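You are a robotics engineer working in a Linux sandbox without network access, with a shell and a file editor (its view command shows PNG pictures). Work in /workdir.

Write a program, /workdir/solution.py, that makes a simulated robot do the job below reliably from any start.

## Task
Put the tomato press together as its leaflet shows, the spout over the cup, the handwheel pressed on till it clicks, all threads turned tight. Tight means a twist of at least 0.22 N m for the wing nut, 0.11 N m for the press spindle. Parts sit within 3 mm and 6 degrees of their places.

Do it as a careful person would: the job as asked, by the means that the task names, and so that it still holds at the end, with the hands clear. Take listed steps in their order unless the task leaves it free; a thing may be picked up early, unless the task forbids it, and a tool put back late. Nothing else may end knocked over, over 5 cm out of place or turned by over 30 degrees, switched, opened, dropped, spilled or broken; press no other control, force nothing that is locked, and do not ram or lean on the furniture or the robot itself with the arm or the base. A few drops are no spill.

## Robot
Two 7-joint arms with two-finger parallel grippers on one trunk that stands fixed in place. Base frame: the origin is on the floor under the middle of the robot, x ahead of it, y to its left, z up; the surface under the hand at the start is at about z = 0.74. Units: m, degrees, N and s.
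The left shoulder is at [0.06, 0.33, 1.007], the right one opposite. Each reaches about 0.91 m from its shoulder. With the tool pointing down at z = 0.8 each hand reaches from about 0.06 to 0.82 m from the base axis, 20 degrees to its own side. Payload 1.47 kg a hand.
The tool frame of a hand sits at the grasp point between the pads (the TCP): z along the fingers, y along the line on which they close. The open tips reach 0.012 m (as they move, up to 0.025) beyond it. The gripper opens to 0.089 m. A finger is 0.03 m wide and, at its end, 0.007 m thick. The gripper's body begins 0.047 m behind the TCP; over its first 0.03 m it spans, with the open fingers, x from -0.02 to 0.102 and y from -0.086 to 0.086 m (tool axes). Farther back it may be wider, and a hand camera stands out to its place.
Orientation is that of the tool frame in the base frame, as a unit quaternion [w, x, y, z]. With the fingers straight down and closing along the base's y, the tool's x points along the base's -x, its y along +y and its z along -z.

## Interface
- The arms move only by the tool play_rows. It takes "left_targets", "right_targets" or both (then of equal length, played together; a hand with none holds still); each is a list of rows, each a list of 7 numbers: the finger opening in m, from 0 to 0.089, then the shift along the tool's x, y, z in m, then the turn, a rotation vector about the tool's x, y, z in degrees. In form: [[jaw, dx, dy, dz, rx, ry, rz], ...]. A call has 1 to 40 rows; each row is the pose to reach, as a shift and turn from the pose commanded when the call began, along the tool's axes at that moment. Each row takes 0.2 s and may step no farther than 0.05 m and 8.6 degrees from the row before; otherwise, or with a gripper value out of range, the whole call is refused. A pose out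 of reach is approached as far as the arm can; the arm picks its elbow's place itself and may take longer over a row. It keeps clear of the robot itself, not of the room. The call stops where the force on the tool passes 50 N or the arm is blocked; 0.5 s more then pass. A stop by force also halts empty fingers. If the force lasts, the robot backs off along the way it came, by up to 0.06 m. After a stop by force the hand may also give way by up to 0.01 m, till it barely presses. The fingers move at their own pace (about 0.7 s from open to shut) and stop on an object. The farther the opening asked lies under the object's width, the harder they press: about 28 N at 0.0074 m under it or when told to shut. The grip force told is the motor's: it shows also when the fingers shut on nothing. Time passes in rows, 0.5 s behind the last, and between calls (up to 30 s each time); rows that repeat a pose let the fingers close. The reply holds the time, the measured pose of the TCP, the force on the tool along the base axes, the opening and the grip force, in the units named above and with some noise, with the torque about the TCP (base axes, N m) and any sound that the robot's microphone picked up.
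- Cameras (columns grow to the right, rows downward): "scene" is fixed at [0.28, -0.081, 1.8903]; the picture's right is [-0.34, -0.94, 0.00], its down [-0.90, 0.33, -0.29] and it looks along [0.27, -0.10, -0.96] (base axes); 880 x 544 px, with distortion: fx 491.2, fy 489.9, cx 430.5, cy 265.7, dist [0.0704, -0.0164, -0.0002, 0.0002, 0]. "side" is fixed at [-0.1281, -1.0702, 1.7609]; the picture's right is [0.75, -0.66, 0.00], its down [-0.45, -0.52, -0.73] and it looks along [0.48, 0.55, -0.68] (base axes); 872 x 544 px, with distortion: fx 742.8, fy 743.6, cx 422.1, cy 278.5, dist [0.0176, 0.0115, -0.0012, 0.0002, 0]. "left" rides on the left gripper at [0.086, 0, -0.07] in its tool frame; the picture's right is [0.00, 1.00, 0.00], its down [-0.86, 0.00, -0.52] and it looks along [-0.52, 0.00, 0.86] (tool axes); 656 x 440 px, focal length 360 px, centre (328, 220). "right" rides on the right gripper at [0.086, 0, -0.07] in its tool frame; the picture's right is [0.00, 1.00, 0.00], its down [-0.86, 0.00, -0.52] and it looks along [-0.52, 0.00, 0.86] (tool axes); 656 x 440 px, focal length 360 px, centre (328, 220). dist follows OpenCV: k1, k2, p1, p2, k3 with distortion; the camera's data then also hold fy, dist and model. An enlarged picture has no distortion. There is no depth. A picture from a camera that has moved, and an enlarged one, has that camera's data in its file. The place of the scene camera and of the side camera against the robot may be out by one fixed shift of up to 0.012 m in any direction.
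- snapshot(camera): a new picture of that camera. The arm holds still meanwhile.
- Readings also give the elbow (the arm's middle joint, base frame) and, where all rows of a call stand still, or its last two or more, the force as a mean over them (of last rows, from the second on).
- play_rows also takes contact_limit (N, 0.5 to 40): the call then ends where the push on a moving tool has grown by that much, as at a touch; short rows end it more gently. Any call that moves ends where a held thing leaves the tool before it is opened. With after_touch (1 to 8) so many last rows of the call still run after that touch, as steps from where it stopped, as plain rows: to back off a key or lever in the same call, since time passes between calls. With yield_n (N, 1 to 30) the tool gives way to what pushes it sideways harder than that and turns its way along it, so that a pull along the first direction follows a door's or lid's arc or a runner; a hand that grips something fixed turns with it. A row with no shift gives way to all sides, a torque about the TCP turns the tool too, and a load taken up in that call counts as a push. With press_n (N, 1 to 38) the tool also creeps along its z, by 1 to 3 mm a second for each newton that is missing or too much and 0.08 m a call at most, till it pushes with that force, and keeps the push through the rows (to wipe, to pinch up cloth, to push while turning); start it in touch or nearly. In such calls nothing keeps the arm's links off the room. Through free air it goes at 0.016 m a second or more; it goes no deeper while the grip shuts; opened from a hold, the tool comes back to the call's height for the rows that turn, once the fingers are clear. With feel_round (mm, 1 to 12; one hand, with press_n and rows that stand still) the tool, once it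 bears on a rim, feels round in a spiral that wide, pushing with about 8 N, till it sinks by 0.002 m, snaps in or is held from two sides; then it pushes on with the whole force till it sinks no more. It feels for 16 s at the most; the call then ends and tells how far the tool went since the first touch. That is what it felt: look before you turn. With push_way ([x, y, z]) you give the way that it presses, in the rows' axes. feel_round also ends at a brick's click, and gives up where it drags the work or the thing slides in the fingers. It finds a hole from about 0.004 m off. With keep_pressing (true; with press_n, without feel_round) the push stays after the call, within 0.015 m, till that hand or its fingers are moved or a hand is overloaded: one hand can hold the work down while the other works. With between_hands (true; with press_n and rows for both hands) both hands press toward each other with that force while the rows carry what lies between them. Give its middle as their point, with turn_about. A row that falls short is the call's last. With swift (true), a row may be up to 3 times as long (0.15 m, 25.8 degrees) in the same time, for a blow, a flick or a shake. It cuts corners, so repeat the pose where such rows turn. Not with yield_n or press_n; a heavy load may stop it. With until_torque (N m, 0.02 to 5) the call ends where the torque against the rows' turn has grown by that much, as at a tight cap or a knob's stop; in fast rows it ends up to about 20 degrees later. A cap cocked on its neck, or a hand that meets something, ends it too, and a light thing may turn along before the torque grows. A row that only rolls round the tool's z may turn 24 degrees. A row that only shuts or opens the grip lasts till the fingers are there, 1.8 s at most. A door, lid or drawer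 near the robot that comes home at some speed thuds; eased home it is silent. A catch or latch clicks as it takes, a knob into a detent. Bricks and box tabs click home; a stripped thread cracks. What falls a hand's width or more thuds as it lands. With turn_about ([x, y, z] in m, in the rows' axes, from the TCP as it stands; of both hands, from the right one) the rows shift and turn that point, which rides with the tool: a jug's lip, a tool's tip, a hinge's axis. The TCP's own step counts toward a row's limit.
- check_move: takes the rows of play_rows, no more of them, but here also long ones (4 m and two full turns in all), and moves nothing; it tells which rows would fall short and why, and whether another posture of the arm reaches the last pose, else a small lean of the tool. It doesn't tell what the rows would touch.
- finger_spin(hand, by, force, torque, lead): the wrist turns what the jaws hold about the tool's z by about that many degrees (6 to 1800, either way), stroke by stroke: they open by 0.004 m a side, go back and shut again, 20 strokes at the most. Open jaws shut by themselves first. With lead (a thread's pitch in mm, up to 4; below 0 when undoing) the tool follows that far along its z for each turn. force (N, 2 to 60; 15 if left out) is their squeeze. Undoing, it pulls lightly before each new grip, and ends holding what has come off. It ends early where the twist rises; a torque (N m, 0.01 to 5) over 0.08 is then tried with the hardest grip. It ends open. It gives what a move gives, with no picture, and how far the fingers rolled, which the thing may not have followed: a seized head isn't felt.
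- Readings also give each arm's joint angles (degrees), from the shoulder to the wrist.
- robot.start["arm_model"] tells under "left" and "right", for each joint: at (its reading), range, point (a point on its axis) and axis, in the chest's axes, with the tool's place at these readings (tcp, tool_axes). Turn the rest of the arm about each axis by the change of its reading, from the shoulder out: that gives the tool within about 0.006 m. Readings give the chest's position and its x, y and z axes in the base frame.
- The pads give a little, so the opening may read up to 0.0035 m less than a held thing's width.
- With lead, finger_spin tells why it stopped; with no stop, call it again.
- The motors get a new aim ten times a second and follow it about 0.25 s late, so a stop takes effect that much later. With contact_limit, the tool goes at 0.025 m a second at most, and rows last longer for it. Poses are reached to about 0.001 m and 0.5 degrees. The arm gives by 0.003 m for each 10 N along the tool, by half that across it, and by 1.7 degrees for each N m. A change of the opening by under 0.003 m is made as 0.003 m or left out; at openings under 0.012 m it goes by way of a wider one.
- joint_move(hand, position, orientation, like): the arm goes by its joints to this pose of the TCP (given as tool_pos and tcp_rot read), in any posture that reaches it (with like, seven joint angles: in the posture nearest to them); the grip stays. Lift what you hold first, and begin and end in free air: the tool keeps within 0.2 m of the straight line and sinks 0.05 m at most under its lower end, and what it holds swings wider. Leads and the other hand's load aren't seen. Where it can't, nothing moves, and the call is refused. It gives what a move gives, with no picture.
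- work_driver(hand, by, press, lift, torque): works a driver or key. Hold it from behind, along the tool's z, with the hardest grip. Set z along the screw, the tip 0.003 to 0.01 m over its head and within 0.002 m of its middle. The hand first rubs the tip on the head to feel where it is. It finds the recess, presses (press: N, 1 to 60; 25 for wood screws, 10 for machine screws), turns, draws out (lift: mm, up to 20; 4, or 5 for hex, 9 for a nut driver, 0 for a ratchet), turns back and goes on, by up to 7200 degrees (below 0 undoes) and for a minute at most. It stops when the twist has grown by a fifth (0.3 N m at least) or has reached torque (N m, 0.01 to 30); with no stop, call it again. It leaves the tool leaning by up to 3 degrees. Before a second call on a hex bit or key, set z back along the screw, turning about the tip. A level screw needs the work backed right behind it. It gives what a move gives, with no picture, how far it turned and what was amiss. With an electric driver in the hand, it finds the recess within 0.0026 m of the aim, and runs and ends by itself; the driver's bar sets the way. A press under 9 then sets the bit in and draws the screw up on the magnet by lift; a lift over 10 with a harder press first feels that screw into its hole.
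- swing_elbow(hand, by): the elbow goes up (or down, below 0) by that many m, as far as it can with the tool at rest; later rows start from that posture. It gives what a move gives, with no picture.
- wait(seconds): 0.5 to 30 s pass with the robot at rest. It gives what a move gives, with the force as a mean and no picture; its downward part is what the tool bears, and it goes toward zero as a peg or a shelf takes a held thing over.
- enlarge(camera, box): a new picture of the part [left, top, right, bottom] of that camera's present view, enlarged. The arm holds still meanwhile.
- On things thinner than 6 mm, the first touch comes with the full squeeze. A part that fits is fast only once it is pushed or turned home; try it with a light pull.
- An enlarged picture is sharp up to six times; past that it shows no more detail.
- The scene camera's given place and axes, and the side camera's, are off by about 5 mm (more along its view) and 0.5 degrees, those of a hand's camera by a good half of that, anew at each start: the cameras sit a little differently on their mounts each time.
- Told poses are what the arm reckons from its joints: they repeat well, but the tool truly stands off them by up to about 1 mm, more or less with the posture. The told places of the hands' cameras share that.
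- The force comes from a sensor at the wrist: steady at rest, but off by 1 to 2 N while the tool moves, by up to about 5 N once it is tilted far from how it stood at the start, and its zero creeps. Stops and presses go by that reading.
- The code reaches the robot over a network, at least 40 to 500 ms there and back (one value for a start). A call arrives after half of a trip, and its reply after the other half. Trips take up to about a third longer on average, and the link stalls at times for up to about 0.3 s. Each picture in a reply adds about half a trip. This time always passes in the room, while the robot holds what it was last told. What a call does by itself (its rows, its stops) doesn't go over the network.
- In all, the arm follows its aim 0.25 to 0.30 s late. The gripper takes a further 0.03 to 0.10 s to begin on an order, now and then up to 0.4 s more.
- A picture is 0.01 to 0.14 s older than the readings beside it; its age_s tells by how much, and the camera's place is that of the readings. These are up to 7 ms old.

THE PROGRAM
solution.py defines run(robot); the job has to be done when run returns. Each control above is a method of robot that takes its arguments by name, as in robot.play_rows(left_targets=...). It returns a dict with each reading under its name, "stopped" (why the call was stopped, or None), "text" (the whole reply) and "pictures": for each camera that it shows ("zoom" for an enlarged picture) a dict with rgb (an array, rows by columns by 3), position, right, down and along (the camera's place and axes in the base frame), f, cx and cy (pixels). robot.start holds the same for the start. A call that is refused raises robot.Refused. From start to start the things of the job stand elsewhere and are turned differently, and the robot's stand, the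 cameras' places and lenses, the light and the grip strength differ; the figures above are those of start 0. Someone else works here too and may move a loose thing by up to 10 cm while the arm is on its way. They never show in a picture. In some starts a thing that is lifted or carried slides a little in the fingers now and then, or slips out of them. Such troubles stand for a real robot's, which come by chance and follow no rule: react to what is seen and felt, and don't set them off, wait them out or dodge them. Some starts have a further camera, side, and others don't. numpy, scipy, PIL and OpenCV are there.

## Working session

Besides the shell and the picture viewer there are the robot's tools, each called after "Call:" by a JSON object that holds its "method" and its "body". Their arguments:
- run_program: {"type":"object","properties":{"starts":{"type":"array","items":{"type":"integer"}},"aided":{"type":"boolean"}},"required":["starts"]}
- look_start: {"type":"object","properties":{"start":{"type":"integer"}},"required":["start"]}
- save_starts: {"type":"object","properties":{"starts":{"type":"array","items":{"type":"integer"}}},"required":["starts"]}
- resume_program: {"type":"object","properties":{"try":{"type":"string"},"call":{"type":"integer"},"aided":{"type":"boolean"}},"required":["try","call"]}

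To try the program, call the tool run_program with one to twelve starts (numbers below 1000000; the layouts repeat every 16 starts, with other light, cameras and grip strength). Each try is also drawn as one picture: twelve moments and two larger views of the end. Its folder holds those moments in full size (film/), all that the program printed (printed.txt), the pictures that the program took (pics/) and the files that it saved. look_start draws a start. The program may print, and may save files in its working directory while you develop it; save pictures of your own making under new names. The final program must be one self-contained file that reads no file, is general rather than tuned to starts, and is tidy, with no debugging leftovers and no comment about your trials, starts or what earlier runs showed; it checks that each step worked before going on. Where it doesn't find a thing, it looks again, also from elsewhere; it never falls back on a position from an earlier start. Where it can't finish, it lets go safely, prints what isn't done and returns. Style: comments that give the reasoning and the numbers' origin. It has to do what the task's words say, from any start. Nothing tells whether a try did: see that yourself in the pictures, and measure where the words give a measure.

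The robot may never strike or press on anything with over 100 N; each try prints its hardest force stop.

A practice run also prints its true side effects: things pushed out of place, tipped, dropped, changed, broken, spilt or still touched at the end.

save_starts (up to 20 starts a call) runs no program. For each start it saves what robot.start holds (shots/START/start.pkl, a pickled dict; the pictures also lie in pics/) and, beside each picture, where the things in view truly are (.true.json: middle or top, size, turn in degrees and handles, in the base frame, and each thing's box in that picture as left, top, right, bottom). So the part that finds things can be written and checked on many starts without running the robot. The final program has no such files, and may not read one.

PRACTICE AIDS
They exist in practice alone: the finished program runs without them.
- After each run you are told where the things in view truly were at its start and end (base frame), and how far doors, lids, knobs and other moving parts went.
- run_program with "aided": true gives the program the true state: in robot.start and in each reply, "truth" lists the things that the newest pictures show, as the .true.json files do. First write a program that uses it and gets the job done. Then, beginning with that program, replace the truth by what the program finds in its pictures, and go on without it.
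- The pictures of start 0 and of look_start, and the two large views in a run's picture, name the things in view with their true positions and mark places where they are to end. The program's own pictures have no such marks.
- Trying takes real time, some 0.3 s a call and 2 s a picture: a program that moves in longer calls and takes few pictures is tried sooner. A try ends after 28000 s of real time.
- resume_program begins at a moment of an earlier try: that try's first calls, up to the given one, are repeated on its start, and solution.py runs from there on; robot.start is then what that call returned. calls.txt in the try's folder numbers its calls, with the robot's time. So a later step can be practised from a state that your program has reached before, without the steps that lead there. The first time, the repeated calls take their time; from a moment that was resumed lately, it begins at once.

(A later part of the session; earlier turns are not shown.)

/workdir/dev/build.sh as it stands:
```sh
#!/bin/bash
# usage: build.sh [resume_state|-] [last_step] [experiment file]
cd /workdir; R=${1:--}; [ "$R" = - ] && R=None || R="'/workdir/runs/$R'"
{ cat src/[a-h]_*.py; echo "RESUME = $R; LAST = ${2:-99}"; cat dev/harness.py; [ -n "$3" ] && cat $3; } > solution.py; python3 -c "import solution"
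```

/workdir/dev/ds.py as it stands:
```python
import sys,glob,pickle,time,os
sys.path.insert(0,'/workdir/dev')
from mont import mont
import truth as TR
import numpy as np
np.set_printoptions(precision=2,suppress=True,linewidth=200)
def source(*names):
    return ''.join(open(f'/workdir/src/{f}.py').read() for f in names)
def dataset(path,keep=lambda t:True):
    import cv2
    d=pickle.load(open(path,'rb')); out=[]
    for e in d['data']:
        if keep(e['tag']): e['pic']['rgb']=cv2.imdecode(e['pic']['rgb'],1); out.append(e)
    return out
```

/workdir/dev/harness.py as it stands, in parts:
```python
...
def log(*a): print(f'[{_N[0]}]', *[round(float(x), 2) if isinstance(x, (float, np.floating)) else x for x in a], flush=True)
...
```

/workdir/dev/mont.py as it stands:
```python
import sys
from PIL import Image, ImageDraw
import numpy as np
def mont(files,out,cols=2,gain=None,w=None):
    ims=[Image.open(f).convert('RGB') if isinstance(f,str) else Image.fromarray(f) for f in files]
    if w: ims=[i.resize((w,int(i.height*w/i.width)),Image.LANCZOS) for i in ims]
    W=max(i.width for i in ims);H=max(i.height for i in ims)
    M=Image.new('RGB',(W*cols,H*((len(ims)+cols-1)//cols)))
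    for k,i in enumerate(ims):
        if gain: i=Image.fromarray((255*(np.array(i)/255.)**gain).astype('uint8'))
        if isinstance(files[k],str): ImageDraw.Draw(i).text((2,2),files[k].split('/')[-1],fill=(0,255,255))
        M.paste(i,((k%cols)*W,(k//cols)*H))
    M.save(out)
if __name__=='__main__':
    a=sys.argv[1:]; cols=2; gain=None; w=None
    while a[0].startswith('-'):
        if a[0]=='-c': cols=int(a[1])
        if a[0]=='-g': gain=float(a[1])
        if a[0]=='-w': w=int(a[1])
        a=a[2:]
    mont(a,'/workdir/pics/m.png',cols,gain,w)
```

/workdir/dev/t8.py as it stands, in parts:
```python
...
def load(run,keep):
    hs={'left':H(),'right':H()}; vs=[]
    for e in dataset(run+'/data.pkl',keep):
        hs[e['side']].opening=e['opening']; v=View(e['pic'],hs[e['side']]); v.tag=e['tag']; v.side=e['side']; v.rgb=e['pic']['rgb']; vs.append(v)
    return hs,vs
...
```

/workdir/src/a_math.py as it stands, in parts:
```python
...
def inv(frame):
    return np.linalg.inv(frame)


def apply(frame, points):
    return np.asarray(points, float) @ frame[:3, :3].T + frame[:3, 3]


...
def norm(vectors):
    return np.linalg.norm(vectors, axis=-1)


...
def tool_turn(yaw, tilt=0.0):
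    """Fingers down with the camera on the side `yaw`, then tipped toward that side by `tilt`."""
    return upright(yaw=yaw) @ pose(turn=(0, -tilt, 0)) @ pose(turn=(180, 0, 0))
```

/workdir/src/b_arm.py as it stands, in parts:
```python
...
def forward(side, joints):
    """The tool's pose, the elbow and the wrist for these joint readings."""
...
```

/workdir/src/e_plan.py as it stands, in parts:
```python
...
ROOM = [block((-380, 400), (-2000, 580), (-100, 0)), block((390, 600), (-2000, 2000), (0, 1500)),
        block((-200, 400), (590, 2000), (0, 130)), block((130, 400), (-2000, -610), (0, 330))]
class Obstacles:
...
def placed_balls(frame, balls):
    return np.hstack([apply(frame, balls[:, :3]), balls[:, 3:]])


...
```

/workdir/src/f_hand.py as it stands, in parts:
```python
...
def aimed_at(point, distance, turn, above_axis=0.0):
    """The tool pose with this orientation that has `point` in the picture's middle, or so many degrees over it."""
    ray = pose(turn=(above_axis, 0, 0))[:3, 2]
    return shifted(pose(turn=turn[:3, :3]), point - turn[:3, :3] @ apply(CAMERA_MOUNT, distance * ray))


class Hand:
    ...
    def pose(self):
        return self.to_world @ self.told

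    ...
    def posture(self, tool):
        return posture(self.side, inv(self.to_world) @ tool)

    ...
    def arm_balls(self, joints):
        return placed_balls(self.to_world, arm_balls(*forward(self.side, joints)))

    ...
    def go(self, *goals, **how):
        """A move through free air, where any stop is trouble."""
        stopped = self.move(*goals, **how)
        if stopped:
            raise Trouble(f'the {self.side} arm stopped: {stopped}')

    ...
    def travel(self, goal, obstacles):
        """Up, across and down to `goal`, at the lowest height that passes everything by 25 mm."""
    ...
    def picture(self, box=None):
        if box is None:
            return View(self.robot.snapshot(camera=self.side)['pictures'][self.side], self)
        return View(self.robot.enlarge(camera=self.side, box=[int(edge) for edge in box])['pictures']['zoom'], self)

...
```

Call:
{"method": "run_program", "body": {"starts": [0,7,12]}}

```text
start 0: the program ran to its end; ended at 220 s after 142 calls; force stops 0; side effects: none; picture: runs/013_start0/film.png
truly, at the start (base frame, m): juice cup middle [0.377, -0.172, 0.77], turned -100.0 degrees; seed sieve middle [0.334, -0.008, 0.75], turned 148.0 degrees; juice pan middle [0.668, 0.023, 0.751], turned -88.0 degrees; drain tray middle [0.533, 0.236, 0.749], turned 77.0 degrees; press basket middle [0.52, -0.435, 0.776], turned -90.0 degrees; pressing plate middle [0.637, -0.428, 0.781], turned -88.0 degrees; thrust pad middle [0.423, -0.369, 0.749], turned -40.0 degrees; spacer tube middle [0.561, -0.547, 0.814], turned -90.0 degrees; washer middle [0.491, -0.547, 0.772], turned -90.0 degrees; spacer tube middle [0.618, -0.547, 0.814], turned -90.0 degrees; washer middle [0.491, -0.601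, 0.772], turned -90.0 degrees; crossbeam middle [0.731, -0.235, 0.748], turned -86.0 degrees; wing nut middle [0.901, -0.425, 0.751], turned 175.0 degrees; wing nut middle [0.866, -0.474, 0.751], turned 166.0 degrees; press spindle middle [0.512, -0.721, 0.753], turned -140.0 degrees; handwheel middle [0.759, -0.462, 0.754], turned -101.0 degrees
truly, at the end (base frame, m): juice cup middle [0.513, -0.234, 0.782], turned -115.0 degrees; seed sieve middle [0.39, -0.047, 0.754], turned 133.0 degrees; juice pan middle [0.668, 0.023, 0.751], turned -88.0 degrees; drain tray middle [0.533, 0.236, 0.749], turned 77.0 degrees; press basket middle [0.52, -0.435, 0.776], turned -90.0 degrees; pressing plate middle [0.637, -0.428, 0.781], turned -88.0 degrees; thrust pad middle [0.423, -0.369, 0.749], turned -40.0 degrees; spacer tube middle [0.561, -0.547, 0.814], turned -90.0 degrees; washer middle [0.491, -0.547, 0.772], turned -90.0 degrees; spacer tube middle [0.618, -0.547, 0.814], turned -90.0 degrees; washer middle [0.491, -0.601, 0.772], turned -90.0 degrees; crossbeam middle [0.731, -0.235, 0.748], turned -86.0 degrees; wing nut middle [0.901, -0.425, 0.751], turned 175.0 degrees; wing nut middle [0.866, -0.474, 0.751], turned 166.0 degrees; press spindle middle [0.512, -0.721, 0.753], turned -140.0 degrees; handwheel middle [0.759, -0.462, 0.754], turned -101.0 degrees

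start 7: the program ran to its end; ended at 258 s after 151 calls; force stops 0; side effects: none; picture: runs/013_start7/film.png
truly, at the start (base frame, m): juice cup middle [0.51, 0.262, 0.77], turned -22.0 degrees; seed sieve middle [0.731, 0.445, 0.75], turned 144.0 degrees; juice pan middle [0.733, 0.267, 0.751], turned -86.0 degrees; drain tray middle [0.486, 0.47, 0.749], turned -180.0 degrees; press basket middle [0.568, -0.186, 0.776], turned -97.0 degrees; pressing plate middle [0.766, -0.182, 0.781], turned -98.0 degrees; thrust pad middle [0.724, -0.454, 0.749], turned -57.0 degrees; spacer tube middle [0.648, -0.306, 0.814], turned -83.0 degrees; washer middle [0.578, -0.314, 0.772], turned -83.0 degrees; spacer tube middle [0.704, -0.299, 0.814], turned -83.0 degrees; washer middle [0.584, -0.367, 0.772], turned -83.0 degrees; crossbeam middle [0.809, 0.02, 0.748], turned -90.0 degrees; wing nut middle [0.663, -0.181, 0.751], turned -52.0 degrees; wing nut middle [0.62, -0.458, 0.751], turned -92.0 degrees; press spindle middle [0.433, -0.308, 0.753], turned 179.0 degrees; handwheel middle [0.871, -0.336, 0.754], turned 166.0 degrees
truly, at the end (base frame, m): juice cup middle [0.564, 0.015, 0.782], turned -38.0 degrees; seed sieve middle [0.565, 0.015, 0.806], turned 84.0 degrees; juice pan middle [0.733, 0.267, 0.751], turned -86.0 degrees; drain tray middle [0.486, 0.47, 0.749], turned -180.0 degrees; press basket middle [0.568, -0.186, 0.776], turned -97.0 degrees; pressing plate middle [0.766, -0.182, 0.781], turned -98.0 degrees; thrust pad middle [0.724, -0.454, 0.749], turned -57.0 degrees; spacer tube middle [0.648, -0.306, 0.814], turned -83.0 degrees; washer middle [0.578, -0.314, 0.772], turned -83.0 degrees; spacer tube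 middle [0.704, -0.299, 0.814], turned -83.0 degrees; washer middle [0.584, -0.367, 0.772], turned -83.0 degrees; crossbeam middle [0.809, 0.02, 0.748], turned -90.0 degrees; wing nut middle [0.663, -0.181, 0.751], turned -52.0 degrees; wing nut middle [0.62, -0.458, 0.751], turned -92.0 degrees; press spindle middle [0.433, -0.308, 0.753], turned 179.0 degrees; handwheel middle [0.871, -0.336, 0.754], turned 166.0 degrees

start 12: the program ran to its end; ended at 255 s after 167 calls; force stops 0; side effects: tp base is still touched; picture: runs/013_start12/film.png
truly, at the start (base frame, m): juice cup middle [0.448, 0.254, 0.77], turned -74.0 degrees; seed sieve middle [0.493, 0.364, 0.75], turned -4.0 degrees; juice pan middle [0.71, 0.369, 0.751], turned -89.0 degrees; drain tray middle [0.524, 0.546, 0.749], turned -16.0 degrees; press basket middle [0.57, -0.085, 0.776], turned -90.0 degrees; pressing plate middle [0.707, -0.083, 0.781], turned -85.0 degrees; thrust pad middle [0.572, -0.294, 0.751], turned -58.0 degrees; spacer tube middle [0.622, -0.219, 0.814], turned -113.0 degrees; washer middle [0.557, -0.192, 0.772], turned -113.0 degrees; spacer tube middle [0.674, -0.242, 0.814], turned -113.0 degrees; washer middle [0.536, -0.241, 0.772], turned -113.0 degrees; crossbeam middle [0.794, 0.055, 0.748], turned -90.0 degrees; wing nut middle [0.758, -0.227, 0.751], turned 151.0 degrees; wing nut middle [0.794, -0.302, 0.751], turned 145.0 degrees; press spindle middle [0.475, -0.009, 0.753], turned 37.0 degrees; handwheel middle [0.86, -0.182, 0.754], turned -169.0 degrees
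truly, at the end (base frame, m): juice cup middle [0.564, 0.116, 0.782], turned -89.0 degrees; seed sieve middle [0.564, 0.116, 0.806], turned -49.0 degrees; juice pan middle [0.71, 0.369, 0.751], turned -89.0 degrees; drain tray middle [0.524, 0.546, 0.749], turned -16.0 degrees; press basket middle [0.57, -0.085, 0.776], turned -90.0 degrees; pressing plate middle [0.707, -0.083, 0.781], turned -85.0 degrees; thrust pad middle [0.572, -0.294, 0.751], turned -58.0 degrees; spacer tube middle [0.622, -0.219, 0.814], turned -113.0 degrees; washer middle [0.557, -0.192, 0.772], turned -113.0 degrees; spacer tube middle [0.674, -0.242, 0.814], turned -113.0 degrees; washer middle [0.536, -0.241, 0.772], turned -113.0 degrees; crossbeam middle [0.794, 0.055, 0.748], turned -90.0 degrees; wing nut middle [0.758, -0.227, 0.751], turned 151.0 degrees; wing nut middle [0.794, -0.302, 0.751], turned 145.0 degrees; press spindle middle [0.475, -0.009, 0.753], turned 37.0 degrees; handwheel middle [0.86, -0.182, 0.754], turned -169.0 degrees
```

```bash
cd /workdir; cat > dev/lg.sh <<'E'
#!/bin/bash
# lg.sh run_dir from_state [grep -v pattern]
awk -v s="STATE $2 " 'index($0,s){f=1} f' /workdir/runs/$1/log.txt | grep -Ev "${3:-zzzz}" | sed -e 's/stopped in row/SR/; s/ (\(left\|right\) hand): the force on the tool changed.*/ touch/' -e 's/  */ /g' | cut -c1-170
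E
chmod +x dev/lg.sh; dev/lg.sh 013_start0 1; dev/lg.sh 013_start7 2;  dev/lg.sh 013_start12 2; grep -h calibrated runs/013*/log.txt; grep -h "^\[[0-9]*\] \[array" runs/013_start0/log.txt
```

```text
[123] STATE 1 call 123 t 69/193 cpu 37 real 168
[123] plan sieve right cost 0.5 tilt 0/0 at [ 0. 0. 37.] goal [-106. 0. 57.]
[124] travel right [-299. 215. 112.] top 165 lack 0 miss [-0.4 -0.4 0.8] slack 307 elbow 487/562 q7 -33
[126] sieve score 0.84 at [-285. 227. 21.] free 229 grey
[126] seen sieve moved by [ 1. -0.7 0. ]
[126] share 0.83 camera off [-0.93 0.25 -0.68]
[128] travel right [-285. 227. 72.] top 113 lack 0 miss [-0.4 0.1 -0.6] slack 298 elbow 479/552 q7 -34
[130] low look share 0.83 shift [0.1 0.4 0. ]
[138] gripped 56.2 (want 58) miss [ 0.1 -0. 0.2] force [-0.3 -0.4 0.1]
[141] held share 0.69 x [ 0. 0. 0. -1.6 -0. -1.4] width 56.2 F [-0.3 -0.6 -0.1]
[142] EXC the right arm stopped: SR 9 (right hand): the held thing left the tool; the commanded pose is now the measured one
[142] STATE end call 142 t 69/220 cpu 37 real 188
[151] STATE 2 call 151 t 258/165 cpu 36 real 215
[151] EXC neither hand finds a way to take the crossbeam
[151] STATE end call 151 t 258/165 cpu 38 real 216
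[155] STATE 2 call 155 t 236/152 cpu 36 real 206
[155] plan crossbeam left cost 6.5 tilt 22/22 at [ 4. 4. 34.] goal [-230. 90. 0.]
[156] travel left [ 90. -19. 210.] top 210 lack 0 miss [-0.3 -0. 0.7] slack 26 elbow 414/424 q7 -72
[158] crossbeam score 0.95 at [125. -60. 16.] free 40 red
[158] seen crossbeam moved by [-0.1 0.7 0. ]
[158] share 0.71 camera off [-0.31 0.74 -0.29]
[160] travel left [121. -63. 69.] top 210 lack 0 miss [ 0.6 -0.1 -0.1] slack 4 elbow 301/309 q7 -74
[162] low look share 0.80 shift [-0.3 -0.5 0. ]
[167] EXC the left arm stopped: SR 3 (left hand): the arm was blocked (forearm on something outside); the commanded pose is now the measured one
[167] STATE end call 167 t 255/152 cpu 38 real 220
[25] calibrated left 0.63 [ 3.03 -1.6   0.16] 0.39 [-1.57 -0.32 -1.01] [0.36 0.06 0.08]
[69] calibrated right 0.61 [ 3.05 -1.93  0.27] 0.46 [-1.61  0.19 -3.82] [0.02 0.11 0.06]
[25] calibrated left 0.53 [-0.61 -0.33  0.36] 0.05 [0.25 0.48 1.47] [-0.03  0.05  0.09]
[69] calibrated right 0.66 [-0.18 -0.58  0.72] 0.03 [ 0.21  0.4  -2.37] [-0.18 -0.16 -0.01]
[25] calibrated left 0.61 [ 0.85 -1.66 -0.33] 0.2 [-0.96 -0.45 -5.52] [-0.02  0.07 -0.04]
[69] calibrated right 0.67 [ 0.59 -0.25 -0.27] 0.12 [-2.08  0.2  -0.14] [0.04 0.09 0.07]
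[25] [array([ 0.01,  1.24, -0.35]), array([0.19, 1.41, 0.08]), array([-0.01,  1.36, -0.11]), array([-0.19,  1.34, -0.45]), array([ 0.02,  1.59, -0.11]), array([-0.46,  1.12, -0.2 ])]
[69] [array([-0.67,  0.11, -0.17]), array([-1.04,  0.15, -0.42]), array([-1.1 ,  0.15, -0.23]), array([-0.72,  0.11, -0.65]), array([-0.75, -0.03, -0.33]), array([-0.67, -0.28, -0.48])]
```

```bash
cd /workdir; ls runs/013_start12/film; python3 dev/mont.py -c 2 -w 700 $(ls runs/013_start12/film/* | tail -2) $(ls runs/013_start0/film/* | tail -2)
```

```text
00_0s.png
01_21s.png
02_32s.png
03_50s.png
04_71s.png
05_84s.png
06_103s.png
07_117s.png
08_169s.png
09_201s.png
10_225s.png
11_255s.png
```

View /workdir/runs/013_start12/film.png

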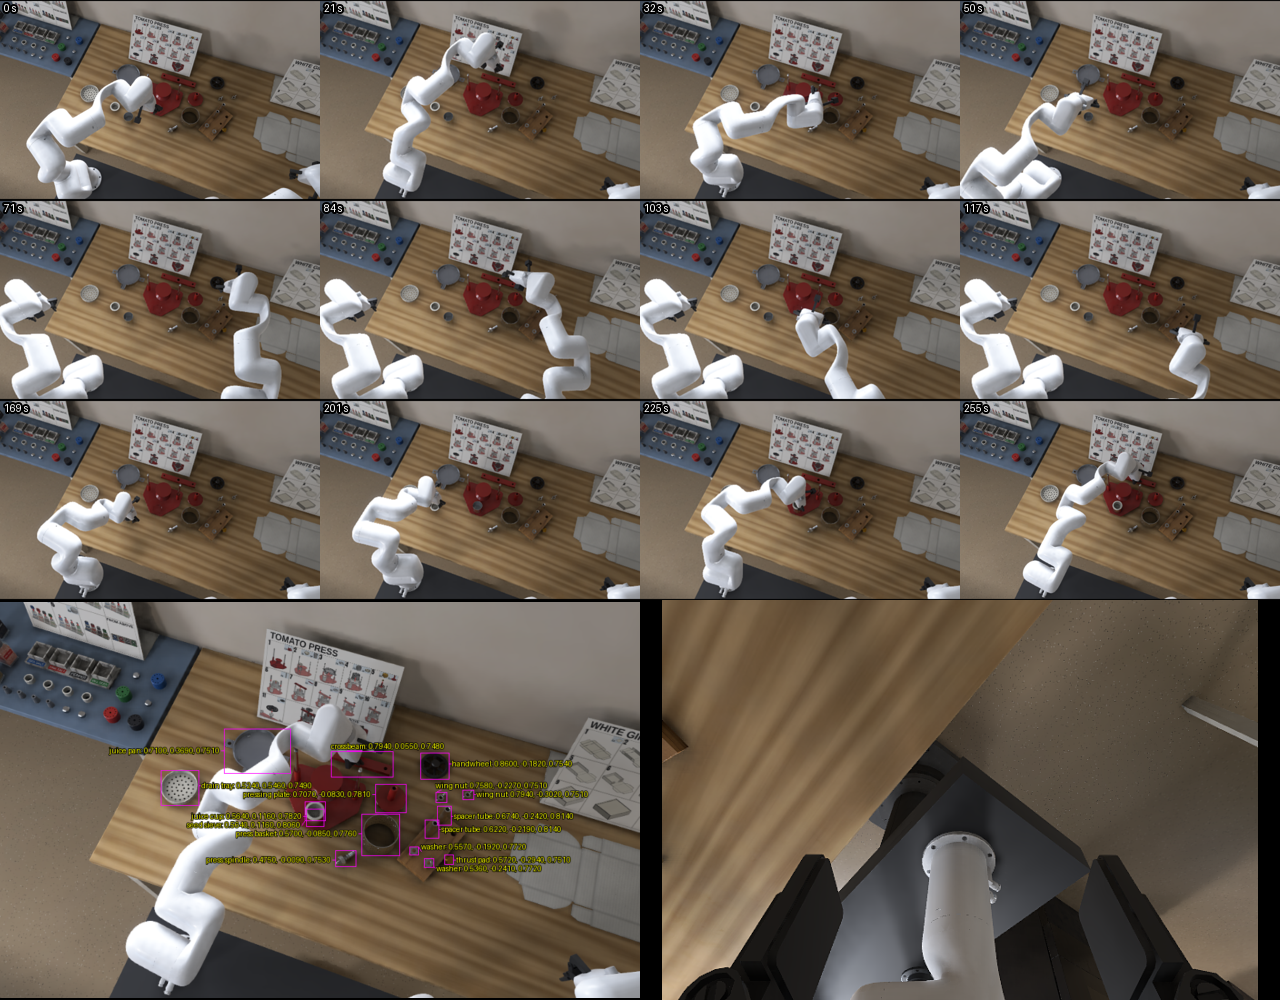

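```bash
cd /workdir; cat > dev/x1.py <<'E'
def experiment(job, robot, st):
    L, R = job.hands
    log(L.joints, L.posture(L.pose), L.pose[:3,3])
    T, e, w = forward('left', L.joints); log(apply(L.to_world, e), apply(L.to_world, w), (L.to_world@T)[:3,3])
    b = L.arm_balls(L.joints); log(norm(b[:, :3] - (0, 94, 213.7)) - b[:, 3])
    R.travel(aimed_at((-40, 94, 230), 380, tool_turn(75, 115)), Obstacles([], ROOM)); R.go(R.pose, hold=1); v = R.picture()
    import pickle; pickle.dump((L.joints, L.to_world, v.camera, v.rgb), open('arm.pkl', 'wb'))
    R.travel(aimed_at((-40, 94, 230), 380, tool_turn(110, 115)), Obstacles([], ROOM)); R.go(R.pose, hold=1); v = R.picture()
    pickle.dump((L.joints, L.to_world, v.camera, v.rgb), open('arm2.pkl', 'wb'))
E
dev/build.sh 013_start12/state_end.pkl 99 dev/x1.py
```

```text
(no output)
```

Call:
{"method": "resume_program", "body": {"try": "013_start12", "call": 167}}

```text
start 12: the program ran to its end; ended at 270 s after 5 calls; force stops 0; side effects: tp base is still touched; tp tube2 is still touched; picture: runs/014_start12/film.png
truly, at the start (base frame, m): juice cup middle [0.448, 0.254, 0.77], turned -74.0 degrees; seed sieve middle [0.493, 0.364, 0.75], turned -4.0 degrees; juice pan middle [0.71, 0.369, 0.751], turned -89.0 degrees; drain tray middle [0.524, 0.546, 0.749], turned -16.0 degrees; press basket middle [0.57, -0.085, 0.776], turned -90.0 degrees; pressing plate middle [0.707, -0.083, 0.781], turned -85.0 degrees; thrust pad middle [0.572, -0.294, 0.751], turned -58.0 degrees; spacer tube middle [0.622, -0.219, 0.814], turned -113.0 degrees; washer middle [0.557, -0.192, 0.772], turned -113.0 degrees; spacer tube middle [0.674, -0.242, 0.814], turned -113.0 degrees; washer middle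 [0.536, -0.241, 0.772], turned -113.0 degrees; crossbeam middle [0.794, 0.055, 0.748], turned -90.0 degrees; wing nut middle [0.758, -0.227, 0.751], turned 151.0 degrees; wing nut middle [0.794, -0.302, 0.751], turned 145.0 degrees; press spindle middle [0.475, -0.009, 0.753], turned 37.0 degrees; handwheel middle [0.86, -0.182, 0.754], turned -169.0 degrees
truly, at the end (base frame, m): juice cup middle [0.564, 0.116, 0.782], turned -89.0 degrees; seed sieve middle [0.564, 0.116, 0.806], turned -49.0 degrees; juice pan middle [0.71, 0.369, 0.751], turned -89.0 degrees; drain tray middle [0.524, 0.546, 0.749], turned -16.0 degrees; press basket middle [0.57, -0.085, 0.776], turned -90.0 degrees; pressing plate middle [0.707, -0.083, 0.781], turned -85.0 degrees; thrust pad middle [0.572, -0.294, 0.751], turned -58.0 degrees; spacer tube middle [0.622, -0.219, 0.814], turned -113.0 degrees; washer middle [0.557, -0.192, 0.772], turned -113.0 degrees; spacer tube middle [0.674, -0.239, 0.814], turned -112.0 degrees; washer middle [0.536, -0.241, 0.772], turned -113.0 degrees; crossbeam middle [0.794, 0.055, 0.748], turned -90.0 degrees; wing nut middle [0.758, -0.227, 0.751], turned 151.0 degrees; wing nut middle [0.794, -0.302, 0.751], turned 145.0 degrees; press spindle middle [0.475, -0.009, 0.753], turned 37.0 degrees; handwheel middle [0.86, -0.182, 0.754], turned -169.0 degrees
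```

```bash
cd /workdir; cat runs/014_start12/log.txt | cut -c1-200; cat > /tmp/v.py <<'E'
from t6 import *
ims=[]
for f in glob.glob('runs/014_start12/arm*.pkl'):
    q,W,C,rgb=pickle.load(open(f,'rb')); im=np.ascontiguousarray(rgb)
    b=placed_balls(W,arm_balls(*forward('left',q))); p=apply(inv(C),b[:,:3])
    for (x,y,z),r in zip(p,b[:,3]): cv2.circle(im,(int(x/z*360+328),int(y/z*360+220)),int(r/z*360),(0,255,0),1)
    ims.append(im)
mont(ims,'pics/m.png',2,0.7)
E
PYTHONPATH=dev python3 /tmp/v.py
```

```text
[167] [  7.6  75.5  29.2  35.6 -13.3  55.  -74.3] [ 12.89  73.65  12.16  35.52   5.98  54.74 -80.  ] [128.29 -64.61  56.84]
[167] [-322.28  149.25  295.63] [  9.33  38.9  261.41] [128.23 -64.6   56.87]
[167] [ 39.94  15.48  14.43  32.2   60.63  93.83 129.29 165.94 203.27 241.04 279.09]
[169]   travel right [-112. -175.  222.] top 360 lack 0 miss [-2.5  0.5  0.3] slack 255 elbow 472/328 q7 -155
[172] EXC the right arm fell short of its path
[172] STATE end call 172 t 255/270 cpu 1 real 157Traceback (most recent call last):
  File "/tmp/v.py", line 1, in <module>
    from t6 import *
  File "/workdir/dev/t6.py", line 3, in <module>
    exec(source('a_math','b_arm','c_vision','d_parts','e_plan','f_hand'))
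    ~~~~^^^^^^^^^^^^^^^^^^^^^^^^^^^^^^^^^^^^^^^^^^^^^^^^^^^^^^^^^^^^^^^^^
  File "<string>", line 5, in <module>
ModuleNotFoundError: No module named 'cv2'
```

View /workdir/pics/m.png

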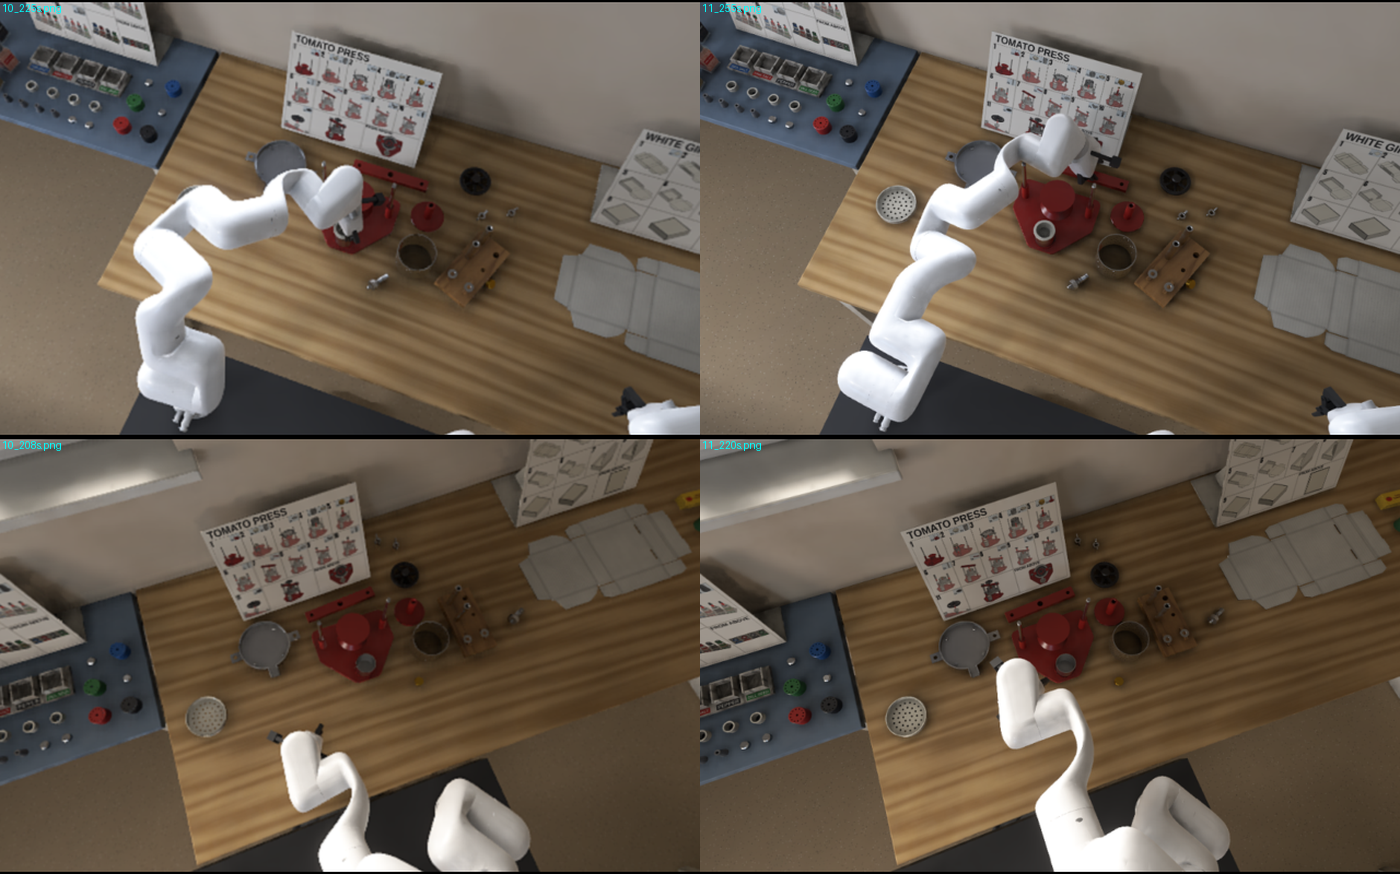

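```bash
cd /workdir; cp /tmp/v.py dev/v.py; python3 dev/v.py; ls runs/014_start12
```

```text
arm.pkl
calls.txt
film
film.png
log.txt
pics
printed.txt
solution.py
state_end.pkl
```

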